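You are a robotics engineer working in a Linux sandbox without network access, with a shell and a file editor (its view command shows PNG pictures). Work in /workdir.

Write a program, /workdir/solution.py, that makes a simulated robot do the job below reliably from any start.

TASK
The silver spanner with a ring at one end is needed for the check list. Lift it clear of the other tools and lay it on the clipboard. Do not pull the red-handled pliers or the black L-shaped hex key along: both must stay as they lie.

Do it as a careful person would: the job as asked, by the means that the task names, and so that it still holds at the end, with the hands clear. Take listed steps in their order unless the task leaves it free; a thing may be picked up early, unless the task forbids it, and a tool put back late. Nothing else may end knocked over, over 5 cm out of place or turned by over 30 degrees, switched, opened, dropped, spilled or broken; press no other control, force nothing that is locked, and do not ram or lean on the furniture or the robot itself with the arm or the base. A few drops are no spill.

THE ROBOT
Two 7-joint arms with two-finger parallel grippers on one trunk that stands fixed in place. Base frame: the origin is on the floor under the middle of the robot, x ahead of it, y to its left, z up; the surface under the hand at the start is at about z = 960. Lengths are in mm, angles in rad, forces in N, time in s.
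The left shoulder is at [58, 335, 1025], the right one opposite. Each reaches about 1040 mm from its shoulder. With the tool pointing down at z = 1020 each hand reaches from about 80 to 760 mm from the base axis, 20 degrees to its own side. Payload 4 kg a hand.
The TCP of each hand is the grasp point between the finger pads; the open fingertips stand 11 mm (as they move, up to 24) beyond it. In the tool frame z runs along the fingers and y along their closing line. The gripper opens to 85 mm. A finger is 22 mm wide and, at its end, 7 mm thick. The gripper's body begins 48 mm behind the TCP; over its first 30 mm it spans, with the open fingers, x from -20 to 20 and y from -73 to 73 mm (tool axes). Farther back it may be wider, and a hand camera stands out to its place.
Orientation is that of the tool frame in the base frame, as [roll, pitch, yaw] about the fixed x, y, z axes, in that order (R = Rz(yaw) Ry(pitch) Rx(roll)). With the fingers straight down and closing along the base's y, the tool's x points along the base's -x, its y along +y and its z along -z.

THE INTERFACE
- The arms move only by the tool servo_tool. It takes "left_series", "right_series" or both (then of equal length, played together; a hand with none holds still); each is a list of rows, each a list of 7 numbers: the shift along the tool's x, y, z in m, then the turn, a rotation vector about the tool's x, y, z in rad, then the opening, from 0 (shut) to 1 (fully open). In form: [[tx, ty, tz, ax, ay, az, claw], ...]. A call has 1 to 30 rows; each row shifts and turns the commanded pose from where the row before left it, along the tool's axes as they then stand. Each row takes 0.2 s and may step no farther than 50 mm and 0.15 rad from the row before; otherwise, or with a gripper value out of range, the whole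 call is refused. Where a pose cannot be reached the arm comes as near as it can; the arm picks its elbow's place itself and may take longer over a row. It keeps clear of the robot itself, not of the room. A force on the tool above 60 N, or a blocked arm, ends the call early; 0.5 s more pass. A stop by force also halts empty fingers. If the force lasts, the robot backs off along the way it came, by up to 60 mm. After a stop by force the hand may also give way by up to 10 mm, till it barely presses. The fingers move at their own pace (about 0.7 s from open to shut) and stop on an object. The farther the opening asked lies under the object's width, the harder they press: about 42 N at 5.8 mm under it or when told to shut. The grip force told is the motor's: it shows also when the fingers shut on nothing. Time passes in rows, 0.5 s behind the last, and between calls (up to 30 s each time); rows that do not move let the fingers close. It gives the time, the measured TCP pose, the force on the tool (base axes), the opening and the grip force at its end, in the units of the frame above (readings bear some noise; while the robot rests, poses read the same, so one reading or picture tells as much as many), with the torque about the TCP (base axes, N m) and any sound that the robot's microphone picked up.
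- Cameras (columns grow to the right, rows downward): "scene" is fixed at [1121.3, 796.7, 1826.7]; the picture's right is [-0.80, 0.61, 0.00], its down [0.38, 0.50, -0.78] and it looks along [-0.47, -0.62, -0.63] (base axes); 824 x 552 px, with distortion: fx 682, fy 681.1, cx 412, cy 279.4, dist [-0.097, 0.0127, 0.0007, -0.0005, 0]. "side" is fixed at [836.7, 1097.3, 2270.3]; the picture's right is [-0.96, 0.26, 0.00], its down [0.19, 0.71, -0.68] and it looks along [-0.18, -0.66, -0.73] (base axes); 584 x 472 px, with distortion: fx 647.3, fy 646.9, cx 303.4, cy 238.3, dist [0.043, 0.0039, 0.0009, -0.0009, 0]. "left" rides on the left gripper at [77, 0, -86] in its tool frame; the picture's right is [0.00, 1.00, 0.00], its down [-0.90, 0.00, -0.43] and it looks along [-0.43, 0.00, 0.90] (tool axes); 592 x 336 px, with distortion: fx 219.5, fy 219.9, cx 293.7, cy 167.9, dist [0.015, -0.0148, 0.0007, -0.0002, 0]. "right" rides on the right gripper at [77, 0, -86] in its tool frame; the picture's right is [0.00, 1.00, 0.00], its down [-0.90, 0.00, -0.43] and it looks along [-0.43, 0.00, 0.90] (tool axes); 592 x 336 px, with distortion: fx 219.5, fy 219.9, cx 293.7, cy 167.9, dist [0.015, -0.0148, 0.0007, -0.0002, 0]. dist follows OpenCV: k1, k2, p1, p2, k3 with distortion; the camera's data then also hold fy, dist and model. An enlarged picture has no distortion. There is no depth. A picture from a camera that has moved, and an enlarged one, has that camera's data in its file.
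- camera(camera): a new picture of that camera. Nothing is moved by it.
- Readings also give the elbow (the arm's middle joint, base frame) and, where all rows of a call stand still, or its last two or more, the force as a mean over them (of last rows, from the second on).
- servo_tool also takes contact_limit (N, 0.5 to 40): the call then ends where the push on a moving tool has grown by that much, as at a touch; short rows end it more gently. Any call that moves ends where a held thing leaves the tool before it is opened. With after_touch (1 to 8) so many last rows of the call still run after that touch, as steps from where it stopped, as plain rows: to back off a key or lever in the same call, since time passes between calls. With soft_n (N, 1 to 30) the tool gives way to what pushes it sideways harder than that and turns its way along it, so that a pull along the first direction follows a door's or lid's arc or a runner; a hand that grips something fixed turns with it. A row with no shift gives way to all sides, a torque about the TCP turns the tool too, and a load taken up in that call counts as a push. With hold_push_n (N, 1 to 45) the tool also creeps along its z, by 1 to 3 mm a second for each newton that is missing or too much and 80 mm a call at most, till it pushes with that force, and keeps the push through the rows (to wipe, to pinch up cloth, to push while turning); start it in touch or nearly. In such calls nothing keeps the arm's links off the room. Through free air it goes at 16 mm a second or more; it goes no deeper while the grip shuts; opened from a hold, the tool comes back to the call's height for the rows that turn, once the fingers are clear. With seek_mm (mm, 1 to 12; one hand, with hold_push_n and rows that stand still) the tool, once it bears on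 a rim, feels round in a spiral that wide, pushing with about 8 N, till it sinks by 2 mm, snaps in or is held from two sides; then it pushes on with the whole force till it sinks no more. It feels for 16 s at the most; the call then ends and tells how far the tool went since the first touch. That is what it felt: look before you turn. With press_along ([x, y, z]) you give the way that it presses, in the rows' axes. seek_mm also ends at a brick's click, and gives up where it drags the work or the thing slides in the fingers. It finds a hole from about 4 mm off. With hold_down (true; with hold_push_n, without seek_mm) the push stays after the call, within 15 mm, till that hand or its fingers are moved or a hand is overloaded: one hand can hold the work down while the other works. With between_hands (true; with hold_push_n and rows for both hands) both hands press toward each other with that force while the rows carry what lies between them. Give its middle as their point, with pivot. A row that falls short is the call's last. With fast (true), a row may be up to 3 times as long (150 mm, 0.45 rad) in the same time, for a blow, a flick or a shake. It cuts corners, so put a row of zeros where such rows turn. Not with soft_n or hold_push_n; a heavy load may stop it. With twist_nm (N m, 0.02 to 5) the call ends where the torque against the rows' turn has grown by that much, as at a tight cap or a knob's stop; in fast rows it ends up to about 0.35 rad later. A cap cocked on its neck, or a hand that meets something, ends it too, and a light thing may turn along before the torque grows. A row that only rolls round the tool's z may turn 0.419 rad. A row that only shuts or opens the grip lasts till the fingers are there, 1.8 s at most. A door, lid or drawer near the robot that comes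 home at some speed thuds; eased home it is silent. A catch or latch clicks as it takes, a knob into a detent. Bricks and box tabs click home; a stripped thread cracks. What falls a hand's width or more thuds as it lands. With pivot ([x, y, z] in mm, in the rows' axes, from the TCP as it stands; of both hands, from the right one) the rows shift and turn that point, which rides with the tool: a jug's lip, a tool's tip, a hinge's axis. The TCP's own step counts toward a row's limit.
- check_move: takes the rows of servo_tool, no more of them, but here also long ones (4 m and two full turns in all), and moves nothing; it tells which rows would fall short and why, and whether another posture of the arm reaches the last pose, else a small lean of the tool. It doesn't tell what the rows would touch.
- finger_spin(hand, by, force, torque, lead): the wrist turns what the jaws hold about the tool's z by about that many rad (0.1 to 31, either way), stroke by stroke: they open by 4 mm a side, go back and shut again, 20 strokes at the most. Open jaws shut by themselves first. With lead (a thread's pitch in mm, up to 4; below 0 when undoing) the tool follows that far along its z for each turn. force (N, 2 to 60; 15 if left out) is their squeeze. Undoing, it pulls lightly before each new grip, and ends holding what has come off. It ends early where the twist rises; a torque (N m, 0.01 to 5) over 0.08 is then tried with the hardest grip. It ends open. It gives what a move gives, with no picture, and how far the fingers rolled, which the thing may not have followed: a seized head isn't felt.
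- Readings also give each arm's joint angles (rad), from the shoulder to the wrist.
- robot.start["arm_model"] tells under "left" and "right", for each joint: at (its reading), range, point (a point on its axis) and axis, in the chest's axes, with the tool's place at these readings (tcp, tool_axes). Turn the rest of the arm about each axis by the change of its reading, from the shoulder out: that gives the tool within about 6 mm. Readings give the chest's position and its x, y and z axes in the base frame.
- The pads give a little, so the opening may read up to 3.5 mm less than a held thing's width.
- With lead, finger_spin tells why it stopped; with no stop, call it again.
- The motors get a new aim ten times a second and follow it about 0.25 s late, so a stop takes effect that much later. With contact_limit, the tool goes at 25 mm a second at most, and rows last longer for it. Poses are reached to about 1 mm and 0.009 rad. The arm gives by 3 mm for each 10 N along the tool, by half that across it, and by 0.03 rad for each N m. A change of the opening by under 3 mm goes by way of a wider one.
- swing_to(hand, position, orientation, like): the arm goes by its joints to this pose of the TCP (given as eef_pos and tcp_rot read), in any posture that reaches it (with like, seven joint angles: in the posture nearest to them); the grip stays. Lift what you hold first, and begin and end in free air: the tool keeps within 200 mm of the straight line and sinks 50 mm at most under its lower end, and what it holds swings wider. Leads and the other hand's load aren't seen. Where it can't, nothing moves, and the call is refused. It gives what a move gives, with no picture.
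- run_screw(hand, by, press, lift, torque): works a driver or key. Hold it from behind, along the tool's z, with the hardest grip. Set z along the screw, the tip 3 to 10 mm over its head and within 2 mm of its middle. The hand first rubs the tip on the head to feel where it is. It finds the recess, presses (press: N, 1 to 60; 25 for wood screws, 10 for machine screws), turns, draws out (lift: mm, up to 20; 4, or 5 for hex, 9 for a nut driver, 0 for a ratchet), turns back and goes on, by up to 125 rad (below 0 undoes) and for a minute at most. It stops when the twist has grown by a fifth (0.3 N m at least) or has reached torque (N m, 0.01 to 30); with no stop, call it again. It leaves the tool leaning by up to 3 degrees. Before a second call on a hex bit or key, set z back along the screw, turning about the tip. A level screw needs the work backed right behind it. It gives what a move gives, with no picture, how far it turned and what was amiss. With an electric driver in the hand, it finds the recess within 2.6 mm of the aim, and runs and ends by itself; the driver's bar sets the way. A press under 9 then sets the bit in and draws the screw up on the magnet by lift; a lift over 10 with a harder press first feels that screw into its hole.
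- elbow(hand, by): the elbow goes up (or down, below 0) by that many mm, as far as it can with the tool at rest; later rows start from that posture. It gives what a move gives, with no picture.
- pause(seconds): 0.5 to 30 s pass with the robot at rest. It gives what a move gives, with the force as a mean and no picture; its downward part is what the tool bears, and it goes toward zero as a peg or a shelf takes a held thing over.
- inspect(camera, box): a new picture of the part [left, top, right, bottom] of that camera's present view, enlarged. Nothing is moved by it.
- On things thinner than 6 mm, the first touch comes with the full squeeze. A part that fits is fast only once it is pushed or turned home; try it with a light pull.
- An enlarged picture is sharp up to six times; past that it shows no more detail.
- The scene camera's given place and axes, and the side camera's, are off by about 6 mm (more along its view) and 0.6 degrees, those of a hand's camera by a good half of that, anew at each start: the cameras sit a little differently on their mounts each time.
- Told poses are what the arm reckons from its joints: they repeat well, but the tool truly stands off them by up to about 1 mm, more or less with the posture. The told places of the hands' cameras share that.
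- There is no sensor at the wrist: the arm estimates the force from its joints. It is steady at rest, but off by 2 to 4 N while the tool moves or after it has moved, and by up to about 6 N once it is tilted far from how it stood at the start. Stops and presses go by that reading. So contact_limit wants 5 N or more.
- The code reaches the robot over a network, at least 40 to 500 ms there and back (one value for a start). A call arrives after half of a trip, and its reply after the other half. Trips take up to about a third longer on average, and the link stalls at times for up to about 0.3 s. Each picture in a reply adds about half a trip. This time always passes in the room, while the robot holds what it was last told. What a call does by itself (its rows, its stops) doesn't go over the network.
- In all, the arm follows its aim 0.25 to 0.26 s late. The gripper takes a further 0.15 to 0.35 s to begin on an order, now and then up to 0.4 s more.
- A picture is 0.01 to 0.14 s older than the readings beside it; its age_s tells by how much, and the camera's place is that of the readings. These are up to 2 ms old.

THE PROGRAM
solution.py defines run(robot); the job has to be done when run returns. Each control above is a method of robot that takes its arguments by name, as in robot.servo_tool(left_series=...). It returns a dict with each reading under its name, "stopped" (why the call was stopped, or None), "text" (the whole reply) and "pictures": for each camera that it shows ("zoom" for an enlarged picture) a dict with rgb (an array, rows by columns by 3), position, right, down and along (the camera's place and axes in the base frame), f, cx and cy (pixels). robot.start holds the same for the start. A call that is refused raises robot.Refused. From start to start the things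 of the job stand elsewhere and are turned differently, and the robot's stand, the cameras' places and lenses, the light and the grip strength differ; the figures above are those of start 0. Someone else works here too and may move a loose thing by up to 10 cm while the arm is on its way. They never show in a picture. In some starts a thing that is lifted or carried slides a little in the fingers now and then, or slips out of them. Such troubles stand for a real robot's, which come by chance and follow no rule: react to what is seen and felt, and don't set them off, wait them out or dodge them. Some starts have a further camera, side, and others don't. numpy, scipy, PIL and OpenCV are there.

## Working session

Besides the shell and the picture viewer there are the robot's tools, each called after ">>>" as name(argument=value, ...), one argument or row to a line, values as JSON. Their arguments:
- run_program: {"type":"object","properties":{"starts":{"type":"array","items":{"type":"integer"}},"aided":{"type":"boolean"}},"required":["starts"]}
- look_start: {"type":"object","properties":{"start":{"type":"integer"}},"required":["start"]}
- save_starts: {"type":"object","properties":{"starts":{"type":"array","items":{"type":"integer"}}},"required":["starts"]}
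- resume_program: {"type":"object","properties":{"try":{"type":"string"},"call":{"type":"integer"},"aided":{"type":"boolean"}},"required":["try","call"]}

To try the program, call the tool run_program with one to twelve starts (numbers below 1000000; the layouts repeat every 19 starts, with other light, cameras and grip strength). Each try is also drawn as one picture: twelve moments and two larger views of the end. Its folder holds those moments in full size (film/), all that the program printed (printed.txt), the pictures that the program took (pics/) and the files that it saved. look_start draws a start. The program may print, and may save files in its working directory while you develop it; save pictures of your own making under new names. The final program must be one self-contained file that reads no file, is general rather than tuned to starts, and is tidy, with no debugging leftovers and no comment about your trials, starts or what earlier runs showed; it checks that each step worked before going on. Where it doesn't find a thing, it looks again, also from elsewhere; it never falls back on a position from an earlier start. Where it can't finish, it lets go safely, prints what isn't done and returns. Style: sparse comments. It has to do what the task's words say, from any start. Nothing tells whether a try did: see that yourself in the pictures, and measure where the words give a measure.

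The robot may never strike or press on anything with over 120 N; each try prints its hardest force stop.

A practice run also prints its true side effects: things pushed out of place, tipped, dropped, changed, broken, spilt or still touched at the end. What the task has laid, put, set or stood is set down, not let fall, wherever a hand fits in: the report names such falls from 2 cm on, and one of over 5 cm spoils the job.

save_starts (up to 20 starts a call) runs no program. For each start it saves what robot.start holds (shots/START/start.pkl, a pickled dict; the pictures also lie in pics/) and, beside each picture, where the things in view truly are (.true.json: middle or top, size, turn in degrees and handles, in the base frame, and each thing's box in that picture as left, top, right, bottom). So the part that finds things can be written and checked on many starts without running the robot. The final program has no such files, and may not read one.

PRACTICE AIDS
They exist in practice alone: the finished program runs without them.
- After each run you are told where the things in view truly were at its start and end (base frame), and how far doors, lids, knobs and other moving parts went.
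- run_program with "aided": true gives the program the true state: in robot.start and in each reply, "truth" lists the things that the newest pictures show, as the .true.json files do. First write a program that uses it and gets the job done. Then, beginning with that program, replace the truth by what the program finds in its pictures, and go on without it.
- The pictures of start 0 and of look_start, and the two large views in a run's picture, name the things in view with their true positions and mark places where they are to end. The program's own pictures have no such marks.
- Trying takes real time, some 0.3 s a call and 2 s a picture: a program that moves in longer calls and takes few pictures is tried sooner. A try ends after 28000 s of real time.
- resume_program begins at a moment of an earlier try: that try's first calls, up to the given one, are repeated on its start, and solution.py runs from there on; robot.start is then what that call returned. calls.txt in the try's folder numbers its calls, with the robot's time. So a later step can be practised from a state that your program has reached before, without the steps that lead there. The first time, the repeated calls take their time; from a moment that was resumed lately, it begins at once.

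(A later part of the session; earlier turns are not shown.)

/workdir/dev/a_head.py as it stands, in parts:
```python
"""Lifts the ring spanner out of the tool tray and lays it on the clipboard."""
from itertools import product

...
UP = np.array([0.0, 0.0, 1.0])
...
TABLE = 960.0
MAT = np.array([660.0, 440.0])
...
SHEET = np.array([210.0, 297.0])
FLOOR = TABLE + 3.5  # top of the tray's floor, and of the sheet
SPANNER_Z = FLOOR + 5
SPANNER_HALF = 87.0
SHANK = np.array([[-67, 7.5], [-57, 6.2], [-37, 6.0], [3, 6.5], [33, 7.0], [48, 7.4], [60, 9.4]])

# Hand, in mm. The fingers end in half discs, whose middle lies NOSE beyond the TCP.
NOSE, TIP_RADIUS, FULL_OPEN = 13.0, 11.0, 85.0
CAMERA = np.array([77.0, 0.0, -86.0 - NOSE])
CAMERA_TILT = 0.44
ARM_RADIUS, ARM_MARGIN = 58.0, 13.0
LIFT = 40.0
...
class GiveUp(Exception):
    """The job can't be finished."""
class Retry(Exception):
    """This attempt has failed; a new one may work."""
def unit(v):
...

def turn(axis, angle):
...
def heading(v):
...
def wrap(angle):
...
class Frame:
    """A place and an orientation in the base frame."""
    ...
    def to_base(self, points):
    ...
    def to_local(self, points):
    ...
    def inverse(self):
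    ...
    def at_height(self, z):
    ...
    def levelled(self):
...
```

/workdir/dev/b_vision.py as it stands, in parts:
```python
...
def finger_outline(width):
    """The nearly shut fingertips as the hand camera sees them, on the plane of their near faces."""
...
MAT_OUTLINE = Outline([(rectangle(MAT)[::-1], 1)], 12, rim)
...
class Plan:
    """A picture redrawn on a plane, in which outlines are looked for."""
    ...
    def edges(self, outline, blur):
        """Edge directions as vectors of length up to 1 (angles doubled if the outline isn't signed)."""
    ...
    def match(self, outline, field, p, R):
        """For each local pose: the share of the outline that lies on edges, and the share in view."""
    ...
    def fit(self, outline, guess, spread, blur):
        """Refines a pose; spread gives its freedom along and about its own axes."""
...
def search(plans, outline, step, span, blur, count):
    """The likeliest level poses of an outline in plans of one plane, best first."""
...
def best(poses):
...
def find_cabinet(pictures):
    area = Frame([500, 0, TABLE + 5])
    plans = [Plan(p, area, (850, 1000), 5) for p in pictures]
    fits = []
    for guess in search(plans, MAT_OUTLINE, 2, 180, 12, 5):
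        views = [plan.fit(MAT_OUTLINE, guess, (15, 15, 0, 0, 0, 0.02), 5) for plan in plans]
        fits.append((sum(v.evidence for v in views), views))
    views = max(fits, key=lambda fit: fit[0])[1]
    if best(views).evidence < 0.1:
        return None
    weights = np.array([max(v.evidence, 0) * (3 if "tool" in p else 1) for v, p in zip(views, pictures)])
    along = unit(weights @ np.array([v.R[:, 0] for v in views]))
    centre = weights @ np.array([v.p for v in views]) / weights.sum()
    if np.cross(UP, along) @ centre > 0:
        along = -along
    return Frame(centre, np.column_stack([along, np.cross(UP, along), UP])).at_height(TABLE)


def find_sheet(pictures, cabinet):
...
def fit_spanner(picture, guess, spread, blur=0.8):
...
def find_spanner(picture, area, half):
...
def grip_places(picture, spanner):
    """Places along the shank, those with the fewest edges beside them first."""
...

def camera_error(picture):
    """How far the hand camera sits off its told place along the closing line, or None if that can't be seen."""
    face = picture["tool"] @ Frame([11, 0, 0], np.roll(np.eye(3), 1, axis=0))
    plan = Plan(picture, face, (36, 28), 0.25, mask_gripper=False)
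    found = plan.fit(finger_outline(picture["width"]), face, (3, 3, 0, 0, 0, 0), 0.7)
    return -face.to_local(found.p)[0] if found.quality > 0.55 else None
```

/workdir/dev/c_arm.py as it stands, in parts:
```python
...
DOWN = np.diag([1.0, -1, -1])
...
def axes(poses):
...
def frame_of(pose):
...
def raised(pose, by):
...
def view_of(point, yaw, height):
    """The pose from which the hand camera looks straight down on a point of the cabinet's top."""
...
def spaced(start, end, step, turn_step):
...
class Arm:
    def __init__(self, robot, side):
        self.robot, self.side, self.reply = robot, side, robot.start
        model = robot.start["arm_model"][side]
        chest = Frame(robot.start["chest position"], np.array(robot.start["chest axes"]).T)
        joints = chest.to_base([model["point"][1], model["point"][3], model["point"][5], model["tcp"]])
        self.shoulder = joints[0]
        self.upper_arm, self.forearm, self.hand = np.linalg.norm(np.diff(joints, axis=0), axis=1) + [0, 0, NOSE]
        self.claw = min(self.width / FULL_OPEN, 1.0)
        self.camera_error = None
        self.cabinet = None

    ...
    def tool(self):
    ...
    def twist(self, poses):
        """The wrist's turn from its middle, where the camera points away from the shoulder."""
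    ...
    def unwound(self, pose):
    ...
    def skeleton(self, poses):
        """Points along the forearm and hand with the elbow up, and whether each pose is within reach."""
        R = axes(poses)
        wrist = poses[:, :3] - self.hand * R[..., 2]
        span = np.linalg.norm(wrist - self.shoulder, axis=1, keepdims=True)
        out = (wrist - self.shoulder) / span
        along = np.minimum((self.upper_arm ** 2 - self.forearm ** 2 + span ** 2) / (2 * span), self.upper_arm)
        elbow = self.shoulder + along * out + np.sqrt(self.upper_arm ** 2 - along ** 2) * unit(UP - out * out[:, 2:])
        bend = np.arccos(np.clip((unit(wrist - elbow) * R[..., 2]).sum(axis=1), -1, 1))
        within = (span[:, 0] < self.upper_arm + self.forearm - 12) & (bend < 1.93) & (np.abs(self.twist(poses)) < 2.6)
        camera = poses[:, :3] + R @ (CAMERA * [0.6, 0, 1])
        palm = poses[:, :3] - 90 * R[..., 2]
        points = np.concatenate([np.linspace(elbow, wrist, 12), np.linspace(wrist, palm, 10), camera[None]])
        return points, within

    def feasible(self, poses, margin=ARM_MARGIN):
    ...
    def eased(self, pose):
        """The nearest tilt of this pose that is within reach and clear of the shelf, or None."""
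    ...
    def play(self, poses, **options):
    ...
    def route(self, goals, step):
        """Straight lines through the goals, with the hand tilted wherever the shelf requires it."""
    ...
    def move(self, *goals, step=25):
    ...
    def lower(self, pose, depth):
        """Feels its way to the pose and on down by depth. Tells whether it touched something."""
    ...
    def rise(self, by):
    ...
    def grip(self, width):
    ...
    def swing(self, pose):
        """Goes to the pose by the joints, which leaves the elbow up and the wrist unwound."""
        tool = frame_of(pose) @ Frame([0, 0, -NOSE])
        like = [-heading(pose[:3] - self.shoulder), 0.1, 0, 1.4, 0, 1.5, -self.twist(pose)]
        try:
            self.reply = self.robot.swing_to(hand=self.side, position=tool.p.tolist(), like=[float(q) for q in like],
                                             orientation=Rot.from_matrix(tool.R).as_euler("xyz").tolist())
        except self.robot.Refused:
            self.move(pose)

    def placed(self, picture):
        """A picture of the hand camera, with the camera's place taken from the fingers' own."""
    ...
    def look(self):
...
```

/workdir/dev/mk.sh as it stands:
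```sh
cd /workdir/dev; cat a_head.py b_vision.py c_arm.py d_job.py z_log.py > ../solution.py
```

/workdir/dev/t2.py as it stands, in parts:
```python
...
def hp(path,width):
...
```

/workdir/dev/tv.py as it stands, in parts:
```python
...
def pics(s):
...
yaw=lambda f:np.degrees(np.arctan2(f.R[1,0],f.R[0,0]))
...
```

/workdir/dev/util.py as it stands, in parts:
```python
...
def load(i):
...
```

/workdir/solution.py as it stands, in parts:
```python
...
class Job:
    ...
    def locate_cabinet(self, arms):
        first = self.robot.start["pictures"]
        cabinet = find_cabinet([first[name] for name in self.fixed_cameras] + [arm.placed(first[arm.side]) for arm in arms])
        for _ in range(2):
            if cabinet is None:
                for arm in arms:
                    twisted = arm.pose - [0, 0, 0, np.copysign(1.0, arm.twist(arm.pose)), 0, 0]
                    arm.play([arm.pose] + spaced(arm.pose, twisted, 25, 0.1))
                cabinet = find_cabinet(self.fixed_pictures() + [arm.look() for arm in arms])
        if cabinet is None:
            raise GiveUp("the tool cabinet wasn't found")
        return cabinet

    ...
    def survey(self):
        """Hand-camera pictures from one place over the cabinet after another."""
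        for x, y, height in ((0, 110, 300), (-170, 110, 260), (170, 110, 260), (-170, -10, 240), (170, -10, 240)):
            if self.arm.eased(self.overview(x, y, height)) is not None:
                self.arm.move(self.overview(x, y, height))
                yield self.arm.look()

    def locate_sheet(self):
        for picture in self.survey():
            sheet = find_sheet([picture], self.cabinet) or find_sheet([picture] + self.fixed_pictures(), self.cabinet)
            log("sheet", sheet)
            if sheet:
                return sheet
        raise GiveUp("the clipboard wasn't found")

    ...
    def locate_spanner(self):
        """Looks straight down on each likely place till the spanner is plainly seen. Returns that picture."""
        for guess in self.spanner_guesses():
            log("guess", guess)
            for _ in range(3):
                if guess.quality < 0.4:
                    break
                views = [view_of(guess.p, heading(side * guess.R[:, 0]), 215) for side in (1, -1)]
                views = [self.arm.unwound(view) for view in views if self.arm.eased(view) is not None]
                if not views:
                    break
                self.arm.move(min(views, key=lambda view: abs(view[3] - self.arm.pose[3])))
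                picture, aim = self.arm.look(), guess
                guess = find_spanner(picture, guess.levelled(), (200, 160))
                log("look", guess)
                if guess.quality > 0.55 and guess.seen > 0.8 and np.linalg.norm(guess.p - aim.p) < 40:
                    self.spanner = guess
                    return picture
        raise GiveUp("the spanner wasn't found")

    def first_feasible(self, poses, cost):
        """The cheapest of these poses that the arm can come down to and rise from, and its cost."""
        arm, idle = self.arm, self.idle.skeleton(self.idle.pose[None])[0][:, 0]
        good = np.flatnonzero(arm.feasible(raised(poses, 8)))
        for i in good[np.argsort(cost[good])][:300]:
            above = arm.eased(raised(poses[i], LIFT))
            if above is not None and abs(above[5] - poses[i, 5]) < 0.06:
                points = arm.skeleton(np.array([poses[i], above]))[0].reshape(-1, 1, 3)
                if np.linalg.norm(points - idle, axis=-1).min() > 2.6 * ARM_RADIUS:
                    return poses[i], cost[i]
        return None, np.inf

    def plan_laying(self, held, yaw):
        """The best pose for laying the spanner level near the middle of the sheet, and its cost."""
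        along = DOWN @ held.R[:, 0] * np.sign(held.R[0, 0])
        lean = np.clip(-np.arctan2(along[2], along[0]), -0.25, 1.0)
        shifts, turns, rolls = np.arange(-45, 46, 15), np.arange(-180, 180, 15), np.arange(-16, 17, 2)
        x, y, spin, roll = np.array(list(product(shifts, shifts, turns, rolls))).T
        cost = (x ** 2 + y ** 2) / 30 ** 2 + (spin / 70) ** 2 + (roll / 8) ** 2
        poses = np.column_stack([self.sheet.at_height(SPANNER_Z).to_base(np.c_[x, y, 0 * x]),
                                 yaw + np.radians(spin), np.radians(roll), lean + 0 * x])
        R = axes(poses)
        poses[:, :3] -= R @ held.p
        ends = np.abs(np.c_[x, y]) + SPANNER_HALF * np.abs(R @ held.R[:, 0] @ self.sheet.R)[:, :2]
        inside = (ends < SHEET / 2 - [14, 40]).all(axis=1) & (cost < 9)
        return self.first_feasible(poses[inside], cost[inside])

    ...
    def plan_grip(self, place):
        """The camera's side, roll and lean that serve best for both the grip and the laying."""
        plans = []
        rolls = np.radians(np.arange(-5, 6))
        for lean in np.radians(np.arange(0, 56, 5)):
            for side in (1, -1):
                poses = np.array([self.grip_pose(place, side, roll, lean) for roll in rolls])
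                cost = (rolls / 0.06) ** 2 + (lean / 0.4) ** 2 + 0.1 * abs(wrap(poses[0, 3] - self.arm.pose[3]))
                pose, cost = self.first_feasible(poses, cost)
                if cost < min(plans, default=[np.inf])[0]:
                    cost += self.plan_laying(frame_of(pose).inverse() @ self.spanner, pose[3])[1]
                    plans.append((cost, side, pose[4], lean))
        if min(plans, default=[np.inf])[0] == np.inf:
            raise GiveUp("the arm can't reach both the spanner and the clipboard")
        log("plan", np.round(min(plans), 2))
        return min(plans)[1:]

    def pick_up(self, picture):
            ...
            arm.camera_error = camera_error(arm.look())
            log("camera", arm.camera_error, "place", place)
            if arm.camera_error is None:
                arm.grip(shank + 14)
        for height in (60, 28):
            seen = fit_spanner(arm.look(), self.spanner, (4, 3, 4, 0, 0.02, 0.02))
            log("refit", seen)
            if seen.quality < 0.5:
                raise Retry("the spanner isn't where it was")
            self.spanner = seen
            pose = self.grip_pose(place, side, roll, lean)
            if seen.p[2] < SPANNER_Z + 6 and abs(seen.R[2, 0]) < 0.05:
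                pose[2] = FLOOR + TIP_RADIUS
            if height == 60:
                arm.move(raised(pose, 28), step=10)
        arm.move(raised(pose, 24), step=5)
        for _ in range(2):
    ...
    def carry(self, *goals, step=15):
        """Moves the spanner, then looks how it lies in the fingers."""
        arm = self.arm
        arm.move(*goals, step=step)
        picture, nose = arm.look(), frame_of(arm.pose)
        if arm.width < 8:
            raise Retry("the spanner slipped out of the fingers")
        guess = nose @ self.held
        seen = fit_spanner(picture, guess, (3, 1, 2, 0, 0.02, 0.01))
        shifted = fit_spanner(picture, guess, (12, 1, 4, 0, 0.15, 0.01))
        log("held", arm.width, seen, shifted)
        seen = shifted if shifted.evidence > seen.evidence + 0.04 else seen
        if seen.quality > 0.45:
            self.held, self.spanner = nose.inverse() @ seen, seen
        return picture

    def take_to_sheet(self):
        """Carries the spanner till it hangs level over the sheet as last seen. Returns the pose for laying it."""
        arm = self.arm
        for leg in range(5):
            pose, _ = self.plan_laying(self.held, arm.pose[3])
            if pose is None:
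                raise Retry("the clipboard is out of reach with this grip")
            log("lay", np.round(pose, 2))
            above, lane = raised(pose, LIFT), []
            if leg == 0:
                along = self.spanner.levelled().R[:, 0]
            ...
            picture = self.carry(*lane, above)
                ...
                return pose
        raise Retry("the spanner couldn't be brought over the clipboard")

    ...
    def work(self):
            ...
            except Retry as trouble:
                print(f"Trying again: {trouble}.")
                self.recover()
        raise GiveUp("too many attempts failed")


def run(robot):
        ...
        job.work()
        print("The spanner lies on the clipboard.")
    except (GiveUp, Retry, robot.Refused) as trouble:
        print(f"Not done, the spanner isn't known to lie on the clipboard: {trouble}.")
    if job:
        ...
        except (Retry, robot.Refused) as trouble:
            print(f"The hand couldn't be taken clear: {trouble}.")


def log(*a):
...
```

```bash
cd /workdir/dev; cat > t9.py <<'E'
import sys,pickle
from tv import *
out={}
for i in map(int,sys.argv[2:]):
    s,T=load(i); P=pics(s); P.pop('side',None); pictures=list(P.values())
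    c0=Frame([*{4:(751,-114),5:(677,242),7:(642.5,142),14:(642.5,142),12:(607,177),17:(607,177)}.get(i%19,(607,106.5)),960],turn(UP,np.radians(135 if i%19==4 else 45)))
    area = Frame([500, 0, TABLE + 5])
    plans = [Plan(p, area, (850, 1000), 5) for p in pictures]
    C=[]
    for guess in search(plans, MAT_OUTLINE, 2, 180, 12, 10):
        views = [plan.fit(MAT_OUTLINE, guess, (15, 15, 0, 0, 0, 0.02), 5) for plan in plans]
        inside=(np.abs(guess.to_local(plans[0].grid)[...,:2])<MAT/2).all(axis=-1)
        C.append((np.linalg.norm(guess.p-c0.p)<40 and abs(guess.R[:,0]@c0.R[:,0])>0.99,[v.evidence for v in views],np.packbits(inside),guess.p,yaw(guess)))
    out[i]=(C,[p.rgb.astype(np.uint8) for p in plans],[p.seen>0 for p in plans],list(P))
pickle.dump(out,open(sys.argv[1],'wb'))
E
(python3 t9.py /tmp/ca.pkl $(seq 0 28) & python3 t9.py /tmp/cb.pkl $(seq 29 56) 61 80; wait)
cat > t10.py <<'E'
import pickle,numpy as np,cv2
D={**pickle.load(open('/tmp/ca.pkl','rb')),**pickle.load(open('/tmp/cb.pkl','rb'))}
F={}
for i,(C,rgb,seen,names) in D.items():
    rgb=np.array(rgb,np.float32); seen=np.array(seen); hand=np.array([n!='scene' for n in names])
    dark=np.clip((95-rgb[...,:2].max(-1))/30,0,1)
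    blue=np.clip((rgb[...,2]-rgb[...,0]-30)/30,0,1)
    pale=np.clip((rgb.min(-1)-70)/30,0,1)*(1-blue)
    n=seen.sum(0); nh=seen[hand].sum(0)
    mats={'darkh':(dark*seen)[hand].sum(0)/np.maximum(nh,1),'blue':np.sort(blue*seen,0)[-2],'blueh':(blue*seen)[hand].max(0),'paleh':(pale*seen)[hand].sum(0)/np.maximum(nh,1),
      'dark2':np.sort(dark*seen,0)[-2]}
    rows=[]
    for ok,e,ins,p,y in C:
        ins=np.unpackbits(ins).reshape(n.shape)>0
        rows.append([ok,sum(e)]+[m[ins].sum()*25/(660*440) for m in mats.values()])
    F[i]=np.array(rows,float)
def ev(w):
    r=[]
    for i,f in F.items():
        s=f[:,1:]@w; r.append((round(float(s[f[:,0]>0].max(initial=-9)-s[f[:,0]==0].max()),2),i))
    return sorted(r)[:7]
for w in ([1,0,0,0,0,0],[1,1,0,0,0,0],[1,0,4,0,0,0],[1,0,0,4,0,0],[1,1,0,4,0,0],[1,1,0,4,-1,0],[1,.5,0,4,-.5,0],[1,0,4,0,0,1],[1,0,0,4,0,1],[1,0,0,4,-.5,1]): print(w,ev(np.array(w)))
E
python3 t10.py
```

```text
[1, 0, 0, 0, 0, 0] [(-0.02, 28), (-0.01, 50), (0.02, 12), (0.04, 47), (0.08, 31), (0.08, 43), (0.11, 56)]
[1, 1, 0, 0, 0, 0] [(0.08, 52), (0.09, 43), (0.09, 50), (0.12, 6), (0.18, 33), (0.19, 14), (0.21, 15)]
[1, 0, 4, 0, 0, 0] [(0.08, 43), (0.1, 50), (0.13, 52), (0.14, 6), (0.18, 49), (0.19, 15), (0.22, 34)]
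[1, 0, 0, 4, 0, 0] [(0.09, 43), (0.13, 52), (0.14, 6), (0.16, 47), (0.18, 15), (0.18, 49), (0.21, 34)]
[1, 1, 0, 4, 0, 0] [(0.04, 52), (0.09, 6), (0.09, 43), (0.16, 33), (0.18, 15), (0.19, 14), (0.19, 34)]
[1, 1, 0, 4, -1, 0] [(0.07, 43), (0.13, 6), (0.14, 52), (0.18, 15), (0.18, 49), (0.21, 33), (0.21, 45)]
[1, 0.5, 0, 4, -0.5, 0] [(0.08, 43), (0.13, 6), (0.14, 52), (0.18, 15), (0.18, 49), (0.22, 33), (0.22, 34)]
[1, 0, 4, 0, 0, 1] [(0.05, 52), (0.09, 43), (0.1, 6), (0.16, 33), (0.19, 14), (0.19, 50), (0.21, 15)]
[1, 0, 0, 4, 0, 1] [(0.04, 52), (0.09, 6), (0.09, 43), (0.14, 47), (0.16, 33), (0.19, 14), (0.19, 34)]
[1, 0, 0, 4, -0.5, 1] [(0.08, 43), (0.09, 52), (0.11, 6), (0.18, 33), (0.2, 15), (0.2, 49), (0.21, 14)]
```

```bash
cd /workdir/dev; cat >> t10.py <<'E'
ims=[]
for i in (43,52,6,15):
    C,rgb,seen,names=D[i]; f=F[i]; s=f[:,1:]@[1,.5,0,4,-.5,0]
    k=np.where(f[:,0]==0,s,-9).argmax(); g=np.where(f[:,0]>0,s,-9).argmax()
    print(i,np.round(f[g],2),np.round(f[k],2),C[g][3:],C[k][3:],np.round(C[g][1],2),np.round(C[k][1],2))
    col=[]
    for r,se in zip(rgb,seen):
        im=np.clip(r*1.5*se[...,None],0,255).astype(np.uint8)
        for j,c in ((g,(0,255,0)),(k,(255,0,0))):
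            ins=np.unpackbits(C[j][2]).reshape(se.shape)
            cv2.drawContours(im,cv2.findContours(ins,cv2.RETR_LIST,cv2.CHAIN_APPROX_NONE)[0],-1,c,1)
        col.append(im[90:330,60:320])
    ims.append(np.vstack(col))
cv2.imwrite('/tmp/m.png',cv2.resize(np.hstack(ims),None,fx=1.4,fy=1.4)[...,::-1])
E
python3 t10.py | tail -4
```

```text
43 [1.   0.28 0.28 0.06 0.1  0.15 0.23] [0.   0.2  0.27 0.06 0.1  0.13 0.23] (array([670., 255., 965.]), np.float64(46.0)) (array([675., 100., 965.]), np.float64(136.0)) [0.09 0.04 0.15] [0.03 0.03 0.13]
52 [1.   0.21 0.29 0.04 0.07 0.15 0.25] [0.   0.03 0.39 0.04 0.08 0.25 0.35] (array([650., 155., 965.]), np.float64(43.99999999999999)) (array([545.,  50., 965.]), np.float64(46.0)) [0.11 0.01 0.09] [ 0.04 -0.05  0.04]
6 [1.   0.63 0.43 0.07 0.1  0.18 0.44] [0.   0.47 0.47 0.08 0.11 0.21 0.48] (array([605., 110., 965.]), np.float64(43.99999999999999)) (array([550.,  50., 965.]), np.float64(46.0)) [0.37 0.17 0.1 ] [0.22 0.16 0.1 ]
15 [1.   0.51 0.35 0.08 0.11 0.2  0.34] [0.   0.3  0.35 0.08 0.11 0.2  0.33] (array([600., 105., 965.]), np.float64(46.0)) (array([525.,  35., 965.]), np.float64(42.0)) [0.37 0.   0.14] [ 0.2  -0.02  0.11]
```

View /tmp/m.png

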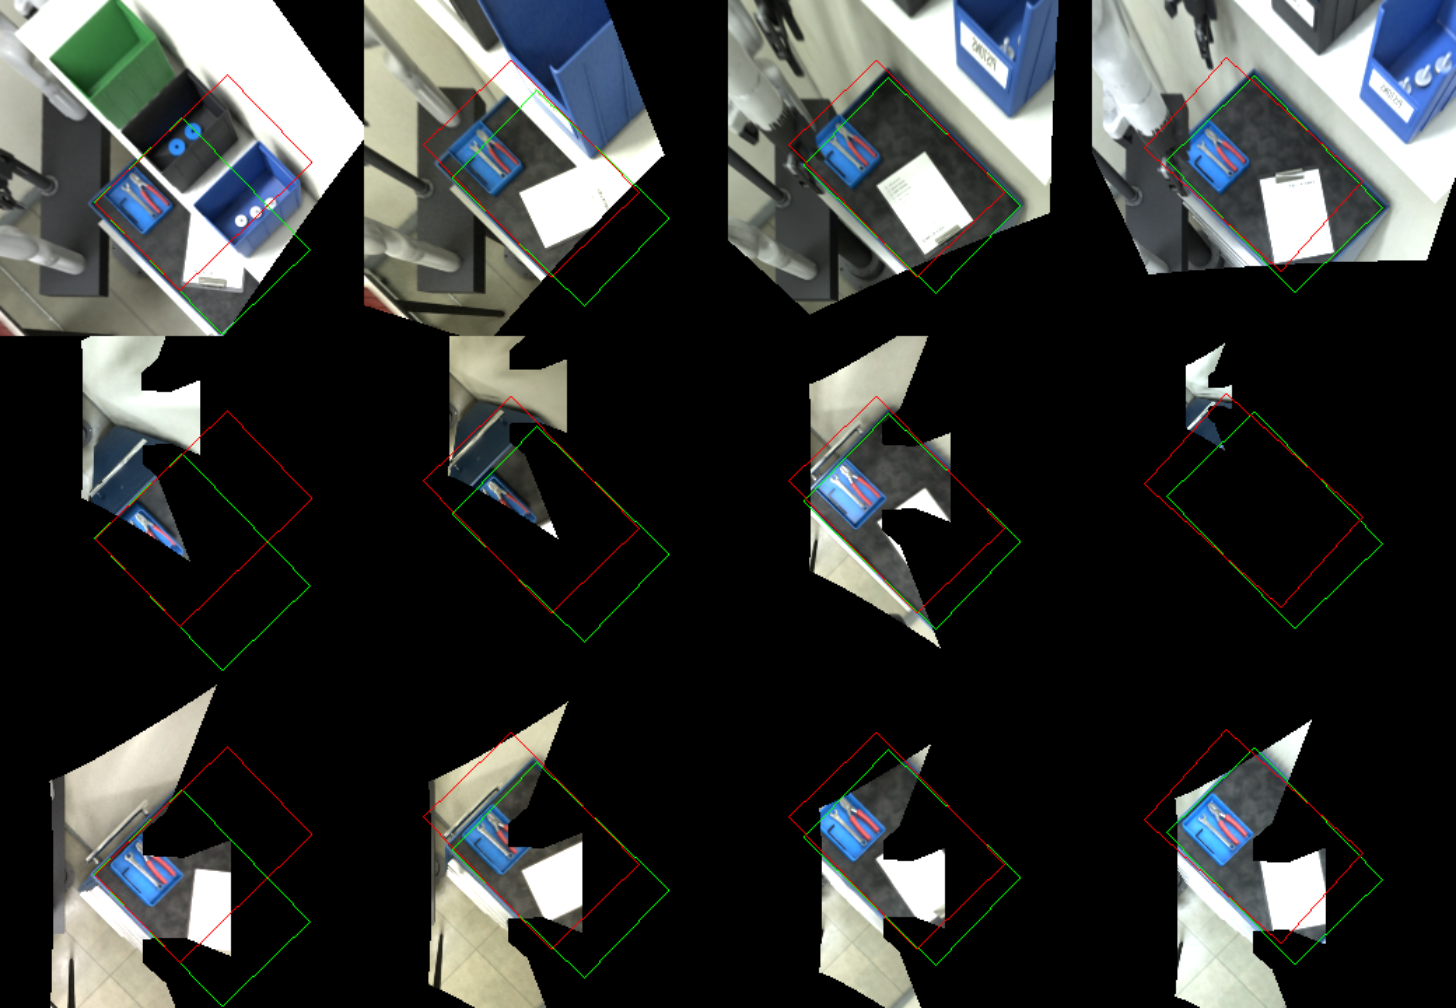

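```bash
cd /workdir/dev; python3 - <<'E'
s=open('a_head.py').read()
s=s.replace('''# Hand, in mm. The fingers end in half discs, whose middle lies NOSE beyond the TCP.
NOSE, TIP_RADIUS, FULL_OPEN = 13.0, 11.0, 85.0
CAMERA = np.array([77.0, 0.0, -86.0 - NOSE])
''','''# Hand, in mm. The nearly shut fingers end TIP beyond the TCP.
TIP, HALF_FINGER, FULL_OPEN = 24.0, 11.0, 85.0
CAMERA = np.array([77.0, 0.0, -86.0 - TIP])
''')
open('a_head.py','w').write(s)

s=open('b_vision.py').read()
s=s.replace('''    fits = []
    for guess in search(plans, MAT_OUTLINE, 2, 180, 12, 5):
        views = [plan.fit(MAT_OUTLINE, guess, (15, 15, 0, 0, 0, 0.02), 5) for plan in plans]
        fits.append((sum(v.evidence for v in views), views))
''','''    # The tray's edges look like the cabinet's rim, so having the tray inside counts too.
    blue = np.max([(plan.rgb[..., 2] - plan.rgb[..., 0] > 45) * plan.seen
                   for plan, p in zip(plans, pictures) if "tool" in p], axis=0)
    fits = []
    for guess in search(plans, MAT_OUTLINE, 2, 180, 12, 6):
        views = [plan.fit(MAT_OUTLINE, guess, (15, 15, 0, 0, 0, 0.02), 5) for plan in plans]
        inside = (np.abs(guess.to_local(plans[0].grid)[..., :2]) < MAT / 2).all(axis=-1)
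        fits.append((sum(v.evidence for v in views) + 4 * blue[inside].mean(), views))
''')
s=s.replace("    if best(views).evidence < 0.1:","    if best(views).evidence < 0.06:")
old=s[s.index("def camera_error"):]
new='''def camera_error(picture):
    """How far the hand camera sits off its assumed place, judged by the fingertips; None if they don't show."""
    face = picture["tool"] @ Frame([HALF_FINGER, 0, 0], np.roll(np.eye(3), 1, axis=0))
    plan, outline = Plan(picture, face, (38, 34), 0.25, mask_gripper=False), finger_outline(picture["width"])
    found = best([plan.fit(outline, guess, (1, 1, 0, 0, 0, 0), 0.6) for guess in search([plan], outline, 1, 1, 0.8, 2)])
    ray = unit(found.p - picture["position"])
    ds = np.arange(-14, 15, 1.)
    sc = plan.match(outline, plan.edges(outline, 0.5), face.to_local(found.p + ds[:, None] * ray), np.array([np.eye(3)] * len(ds)))[0]
    error = (face.p - found.p) @ face.R[:, [2, 0, 1]]
    log("fingers", np.round(error, 1), round(found.quality, 2), "ray", ds[sc.argmax()])
    return error if found.quality > 0.52 and abs(error[1]) < 9 else None

'''
s=s.replace(old,new)
open('b_vision.py','w').write(s)

s=open('c_arm.py').read()
s=s.replace("NOSE","TIP")
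s=s.replace('''        self.camera_error = None
''','''        self.camera_error, self.calibrated = np.zeros(3), False
''')
s=s.replace("self.tool.to_base(CAMERA + [0, self.camera_error or 0, TIP])","self.tool.to_base(CAMERA + [0, 0, TIP] + self.camera_error)")
s=s.replace("palm = poses[:, :3] - 90 * R[..., 2]","palm = poses[:, :3] - 100 * R[..., 2]")
s=s.replace('''        except self.robot.Refused:
            self.move(pose)
''','''        except self.robot.Refused:
            self.play([self.pose] + spaced(self.pose, self.unwound(pose), 25, 0.1))
''')
s+='''    def calibrate(self):
        error = camera_error(self.look())
        if error is not None:
            self.camera_error, self.calibrated = self.camera_error + error, True

'''
open('c_arm.py','w').write(s)
E
cat > d_job.py <<'E'

# ---------------------------------------------------------------- the job

def lies_on(spanner, sheet, margin):
    ends = sheet.to_local(spanner.to_base([[SPANNER_HALF, 0, 0], [-SPANNER_HALF, 0, 0]]))
    return bool((np.abs(ends[:, :2]) < SHEET / 2 - margin).all())


def aside(yaw):
    """The level direction toward which a hand at this yaw tips when it rolls."""
    return np.array([np.sin(yaw), -np.cos(yaw), 0])


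def grip_pose(spanner, place, side, roll, lean):
    """The pose in which the fingers straddle the shank, their lower corners just below it."""
    yaw = heading(side * spanner.R[:, 0])
    point = spanner.to_base([place + side * HALF_FINGER * np.sin(lean), 0, 0])
    above_shank = HALF_FINGER * np.sin(lean) - (SPANNER_Z - FLOOR)
    return np.r_[point + above_shank * UP + (above_shank + 1) * np.tan(roll) * aside(yaw), yaw, roll, lean]


class Job:
    def __init__(self, robot):
        self.robot = robot
        self.arms = [Arm(robot, side) for side in ("left", "right")]
        self.fixed_cameras = [name for name in robot.start["pictures"] if name not in ("left", "right")]
        self.arm = self.idle = self.home = None
        self.cabinet = self.sheet = self.spanner = None
        self.held = None  # the spanner's frame, seen from the fingertips
        self.source = None  # the pose at which it was gripped
        self.failed_places = []

    def fixed_pictures(self):
        return [self.robot.camera(camera=name)["pictures"][name] for name in self.fixed_cameras]

    def locate_cabinet(self):
        """Finds the cabinet, and confirms it with a look from where the nearer hand stands."""
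        first = self.robot.start["pictures"]
        pictures = [first[name] for name in self.fixed_cameras] + [arm.placed(first[arm.side]) for arm in self.arms]
        for _ in range(4):
            cabinet = find_cabinet(pictures)
            log("cabinet", cabinet)
            if cabinet is None:
                for arm in self.arms:
                    twisted = arm.pose - [0, 0, 0, np.copysign(0.6, arm.twist(arm.pose)), 0, 0]
                    arm.play([arm.pose] + spaced(arm.pose, twisted, 25, 0.1))
                    pictures.append(arm.look())
                continue
            arm, self.idle = sorted(self.arms, key=lambda arm: np.linalg.norm(arm.shoulder - cabinet.p))
            if arm is self.arm:
                self.cabinet = arm.cabinet = cabinet
                return
            out = (arm.pose[:3] - arm.shoulder) * [1, 1, 0]
            x, y, _ = arm.shoulder + out * min(1, 380 / np.linalg.norm(out))
            self.arm, self.home = arm, np.array([x, y, TABLE + 190, heading(cabinet.p - [x, y, 0]), 0, 0.6])
            arm.swing(self.home)
            pictures.append(arm.look())
        raise GiveUp("the tool cabinet wasn't found")

    def park_idle_arm(self):
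        start, front = self.idle.pose, np.r_[self.cabinet.R[:, 1], 0, 0, 0]
        if (np.abs(self.cabinet.to_local(start[:3])[:2]) < MAT / 2 + 110).all():
            inward = (self.idle.shoulder - start[:3]) * [1, 1, 0]
            inward *= np.clip(1 - 240 / np.linalg.norm(inward), 0, 0.45)
            off_shelf, parked = start + 20 * front, start + 40 * front + np.r_[inward, 0, 0, 0]
            self.idle.play([start] + spaced(start, off_shelf, 10, 0.1) + spaced(off_shelf, parked, 25, 0.1))

    def survey(self):
        """Hand-camera pictures from one place over the cabinet after another."""
        for x, y, height in ((0, 90, 300), (-170, 110, 260), (170, 110, 260), (170, -20, 240), (-170, -20, 240)):
            view = view_of(self.cabinet.to_base([x, y, 0]), heading(-self.cabinet.R[:, 1]), height)
            if self.arm.eased(view) is not None:
                self.arm.move(view)
                yield self.arm.look()

    def locate_sheet(self):
        for picture in self.survey():
            sheet = find_sheet([picture], self.cabinet) or find_sheet([picture] + self.fixed_pictures(), self.cabinet)
            log("sheet", sheet)
            if sheet:
                return sheet
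        raise GiveUp("the clipboard wasn't found")

    def spanner_guesses(self):
        if self.spanner:
            yield self.spanner
        for picture in chain(self.survey(), self.fixed_pictures()):
            guess = find_spanner(picture, self.cabinet, MAT / 2)
            log("guess", guess)
            if guess.quality > 0.4:
                yield guess

    def locate_spanner(self):
        """Looks straight down on each likely place till the spanner is plainly seen. Returns that picture."""
        arm = self.arm
        for guess in self.spanner_guesses():
            for _ in range(3):
                views = [view_of(guess.p, heading(side * guess.R[:, 0]), 215) for side in (1, -1)]
                views = [arm.unwound(view) for view in views if arm.eased(view) is not None]
                if not views:
                    break
                near = [view for view in views if abs(view[3] - arm.pose[3]) < 2]
                arm.move((near or views)[0])
                picture, aim = arm.look(), guess
                guess = find_spanner(picture, guess.levelled(), (200, 160))
                log("look", guess)
                if guess.quality > 0.5 and guess.seen > 0.8 and np.linalg.norm(guess.p - aim.p) < 40:
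                    self.spanner = guess
                    return picture
                if guess.quality < 0.4:
                    break
        raise GiveUp("the spanner wasn't found")

    def cheapest_feasible(self, poses, cost):
        """The cheapest of these poses that the arm can come down to and rise from, and its cost."""
        arm, idle = self.arm, self.idle.skeleton(self.idle.pose[None])[0][:, 0]
        good = np.flatnonzero(arm.feasible(raised(poses, 8)))
        for i in good[np.argsort(cost[good])][:300]:
            above = arm.eased(raised(poses[i], LIFT))
            if above is not None and abs(above[5] - poses[i, 5]) < 0.06:
                points = arm.skeleton(np.array([poses[i], above]))[0].reshape(-1, 1, 3)
                if np.linalg.norm(points - idle, axis=-1).min() > 2.6 * ARM_RADIUS:
                    return poses[i], cost[i]
        return None, np.inf

    def plan_laying(self, held, yaw):
        """The best pose for laying the spanner level near the middle of the sheet, and its cost."""
        along = DOWN @ held.R[:, 0] * np.sign(held.R[0, 0])
        lean = np.clip(-np.arctan2(along[2], along[0]), -0.25, 1.0)
        shifts, turns, rolls = np.arange(-45, 46, 15), np.arange(-180, 180, 15), np.arange(-16, 17, 2)
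        x, y, spin, roll = np.array(list(product(shifts, shifts, turns, rolls))).T
        cost = (x ** 2 + y ** 2) / 30 ** 2 + (spin / 70) ** 2 + (roll / 8) ** 2
        poses = np.column_stack([self.sheet.at_height(SPANNER_Z).to_base(np.c_[x, y, 0 * x]),
                                 yaw + np.radians(spin), np.radians(roll), lean + 0 * x])
        R = axes(poses)
        poses[:, :3] -= R @ held.p
        poses[:, 2] = np.maximum(poses[:, 2], FLOOR + HALF_FINGER * abs(np.sin(lean)))
        ends = np.abs(np.c_[x, y]) + SPANNER_HALF * np.abs(R @ held.R[:, 0] @ self.sheet.R)[:, :2]
        inside = (ends < SHEET / 2 - [14, 40]).all(axis=1) & (cost < 9)
        return self.cheapest_feasible(poses[inside], cost[inside])

    def plan_grip(self, place):
        """The camera's side, roll and lean that serve best for both the grip and the laying."""
        plan, least = None, np.inf
        rolls = np.radians(np.arange(-5, 6))
        for lean, side in product(np.radians(np.arange(0, 56, 5)), (1, -1)):
            poses = np.array([grip_pose(self.spanner, place, side, roll, lean) for roll in rolls])
            cost = (rolls / 0.06) ** 2 + (lean / 0.4) ** 2 + 0.2 * abs(wrap(poses[0, 3] - self.arm.pose[3]))
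            pose, cost = self.cheapest_feasible(poses, cost)
            if cost < least:
                cost += self.plan_laying(frame_of(pose).inverse() @ self.spanner, pose[3])[1]
            if cost < least:
                plan, least = (side, pose[4], lean), cost
        if plan is None:
            raise GiveUp("the arm can't reach both the spanner and the clipboard")
        log("plan", np.round(plan, 2), "place", place)
        return plan

    def hover(self, pose, height):
        """Goes above a grip pose, keeping the shank in line between the fingers."""
        roll = self.arm.route([raised(pose, height)], 25)[-1][4]
        self.arm.move(np.r_[pose[:3] + height * (UP + np.tan(roll) * aside(pose[3])), pose[3], roll, pose[5]],
                      step=height / 3)

    def aim(self, place, plan):
        """Fits the spanner in a new picture and returns the pose for gripping it."""
        picture = self.arm.look()
        seen = fit_spanner(picture, self.spanner, (4, 3, 4, 0, 0.02, 0.02))
        log("refit", seen)
        if seen.quality < 0.5:
            raise Retry("the spanner isn't where it was")
        self.spanner = seen
        if seen.p[2] < SPANNER_Z + 7 and abs(seen.R[2, 0]) < 0.07:
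            seen = Frame(seen.p + picture["along"] * (SPANNER_Z - seen.p[2]) / picture["along"][2], seen.R).levelled()
        self.resting = seen
        return grip_pose(seen, place, *plan)

    def pick_up(self, picture):
        arm = self.arm
        place = min(grip_places(picture, self.spanner), key=lambda x: sum(
            np.linalg.norm(self.spanner.to_base([x, 0, 0]) - failed) < 8 for failed in self.failed_places))
        plan = self.plan_grip(place)
        shank = 2 * np.interp(place, *SHANK.T)
        arm.grip(shank + 8)
        self.hover(grip_pose(self.spanner, place, *plan), 70)
        if not arm.calibrated:
            before = arm.camera_error
            arm.calibrate()
            self.spanner.p += arm.tool.R @ (arm.camera_error - before)
        if not arm.calibrated:
            arm.grip(shank + 14)
        self.hover(self.aim(place, plan), 30)
        pose = self.aim(place, plan)
        arm.move(raised(pose, 24), step=4)
        for _ in range(2):
            touched = arm.lower(raised(pose, 8), 15)
            log("touch", touched, np.round(arm.pose - pose, 2))
            straddles = arm.pose[2] < pose[2] + 3.2 + 12 * abs(pose[4])
            if straddles:
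                arm.rise(0.8 if touched else 0)
                arm.grip(0)
                break
        log("width", arm.width)
        if not (straddles and abs(arm.width - shank) < 4):
            self.failed_places.append(self.spanner.to_base([place, 0, 0]))
            raise Retry("the fingers didn't get round the spanner alone")
        self.source = arm.pose
        self.held = frame_of(arm.pose).inverse() @ self.resting
        self.held.p[1] = 0
        self.carry(raised(arm.pose, LIFT), step=8)

    def carry(self, *goals, step=15):
        """Moves the spanner, then looks how it lies in the fingers."""
        arm = self.arm
        arm.move(*goals, step=step)
        picture, tips = arm.look(), frame_of(arm.pose)
        if arm.width < 8:
            raise Retry("the spanner slipped out of the fingers")
        self.spanner = tips @ self.held
        same = fit_spanner(picture, self.spanner, (3, 1, 2, 0, 0.015, 0.01))
        slid = fit_spanner(picture, self.spanner, (12, 1, 4, 0, 0.15, 0.01))
        log("held", arm.width, self.spanner, same, slid)
        if slid.quality > 0.45 and slid.evidence > same.evidence + 0.04:
            self.held, self.spanner = tips.inverse() @ slid, slid
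        return picture

    def take_to_sheet(self):
        """Carries the spanner till it hangs level over the sheet as last seen. Returns the pose for laying it."""
        arm = self.arm
        for leg in range(5):
            pose, _ = self.plan_laying(self.held, arm.pose[3])
            if pose is None:
                raise Retry("the clipboard is out of reach with this grip")
            log("lay", np.round(pose, 2))
            above, lane = raised(pose, LIFT), []
            if leg == 0:
                along = self.spanner.levelled().R[:, 0]
                lane = [np.r_[arm.pose[:3] + along * np.clip((above[:3] - arm.pose[:3]) @ along, -140, 140),
                              arm.pose[3:5], above[5]]]
            picture = self.carry(*lane, above)
            sheet = find_sheet([picture] + self.fixed_pictures(), self.cabinet)
            log("sheet", sheet)
            if sheet is None:
                self.sheet = self.locate_sheet()
                continue
            self.sheet = sheet
            planned = frame_of(pose) @ self.held
            if lies_on(planned, sheet, 6) and np.linalg.norm((planned.p - sheet.p)[:2]) < 60 and abs(planned.R[2, 0]) < 0.06:
                return pose
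        raise Retry("the spanner couldn't be brought over the clipboard")

    def set_down(self, pose):
        arm = self.arm
        for _ in range(3):
            touched = arm.lower(raised(pose, 8), 22)
            log("down", touched, np.round(arm.pose - pose, 2), arm.width)
            if arm.pose[2] < pose[2] + 8:
                break
        self.spanner = frame_of(arm.pose) @ self.held
        slipped = arm.width < 8
        arm.rise(1 + 4 * abs(np.sin(pose[4])))
        self.let_go()
        if slipped:
            raise Retry("the spanner slipped out of the fingers")

    def let_go(self):
        arm = self.arm
        if arm.claw == 0 and arm.width > 3:
            arm.grip(arm.width + 7)
        self.held = None
        if arm.pose[2] < FLOOR + 60:
            arm.move(raised(arm.pose, FLOOR + 60 - arm.pose[2]), step=10)
        if arm.claw < 1:
            arm.grip(FULL_OPEN)

    def empty_hand(self):
        """Puts a spanner that is still held back where it was, and opens the hand above the things."""
        if self.held is not None and self.arm.width > 8:
            self.arm.move(raised(self.source, LIFT), step=15)
            self.set_down(self.source)
        else:
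            self.let_go()

    def work(self):
        self.locate_cabinet()
        self.park_idle_arm()
        self.sheet = self.locate_sheet()
        laid = False
        for _ in range(8):
            try:
                picture = self.locate_spanner()
                if laid:
                    self.sheet = find_sheet([picture], self.cabinet) or self.locate_sheet()
                    log("check", self.sheet)
                    if lies_on(self.spanner, self.sheet, 0):
                        return
                    laid = False
                else:
                    self.pick_up(picture)
                    self.set_down(self.take_to_sheet())
                    laid = True
            except Retry as trouble:
                print(f"Trying again: {trouble}.")
                self.empty_hand()
        raise GiveUp("too many attempts failed")


def run(robot):
    job = Job(robot)
    try:
        job.work()
        print("The spanner lies on the clipboard.")
    except (GiveUp, Retry, robot.Refused) as trouble:
        print(f"Not done, the spanner isn't known to lie on the clipboard: {trouble}.")
    if job.cabinet:
        try:
            job.empty_hand()
            job.arm.move(job.home)
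        except (Retry, robot.Refused) as trouble:
            print(f"The hand couldn't be taken clear: {trouble}.")
E
sed -i 's/from itertools import product/from itertools import chain, product/' a_head.py
sh mk.sh
cat > t11.py <<'E'
from t2 import hp
exec(open('../solution.py').read())
for run,n,w in (('005_start3','013',20.3),('005_start3','033',17.7),('008_start3','022',21.7),('008_start10','023',21.6),('008_start10','045',21.6),('008_start10','064',21.6)):
    p=hp(f'../runs/{run}/pics/{n}_left.png',w); p['tool']=Frame(p['tool'].p,p['tool'].R); print(camera_error(p))
E
python3 t11.py
```

```text
fingers -0 0.9 0.7 0.81 ray 1.0
[-1.10338640e-13  8.96144185e-01  6.72630678e-01]
fingers 0 1 0.7 0.77 ray 1.0
[1.37824596e-14 1.04993502e+00 7.27177232e-01]
fingers 0 1.1 0.9 0.63 ray 0.0
[3.43291068e-14 1.09690873e+00 8.97626344e-01]
fingers 0 -0.6 -7.3 0.66 ray 0.0
[ 3.21995246e-14 -5.70867748e-01 -7.27285435e+00]
fingers 0 -0.4 -7 0.65 ray 0.0
[ 5.20542570e-14 -4.27828703e-01 -7.04624575e+00]
fingers -0 -0.5 -7.3 0.65 ray 0.0
[-6.73035894e-14 -4.58733264e-01 -7.30414272e+00]
```

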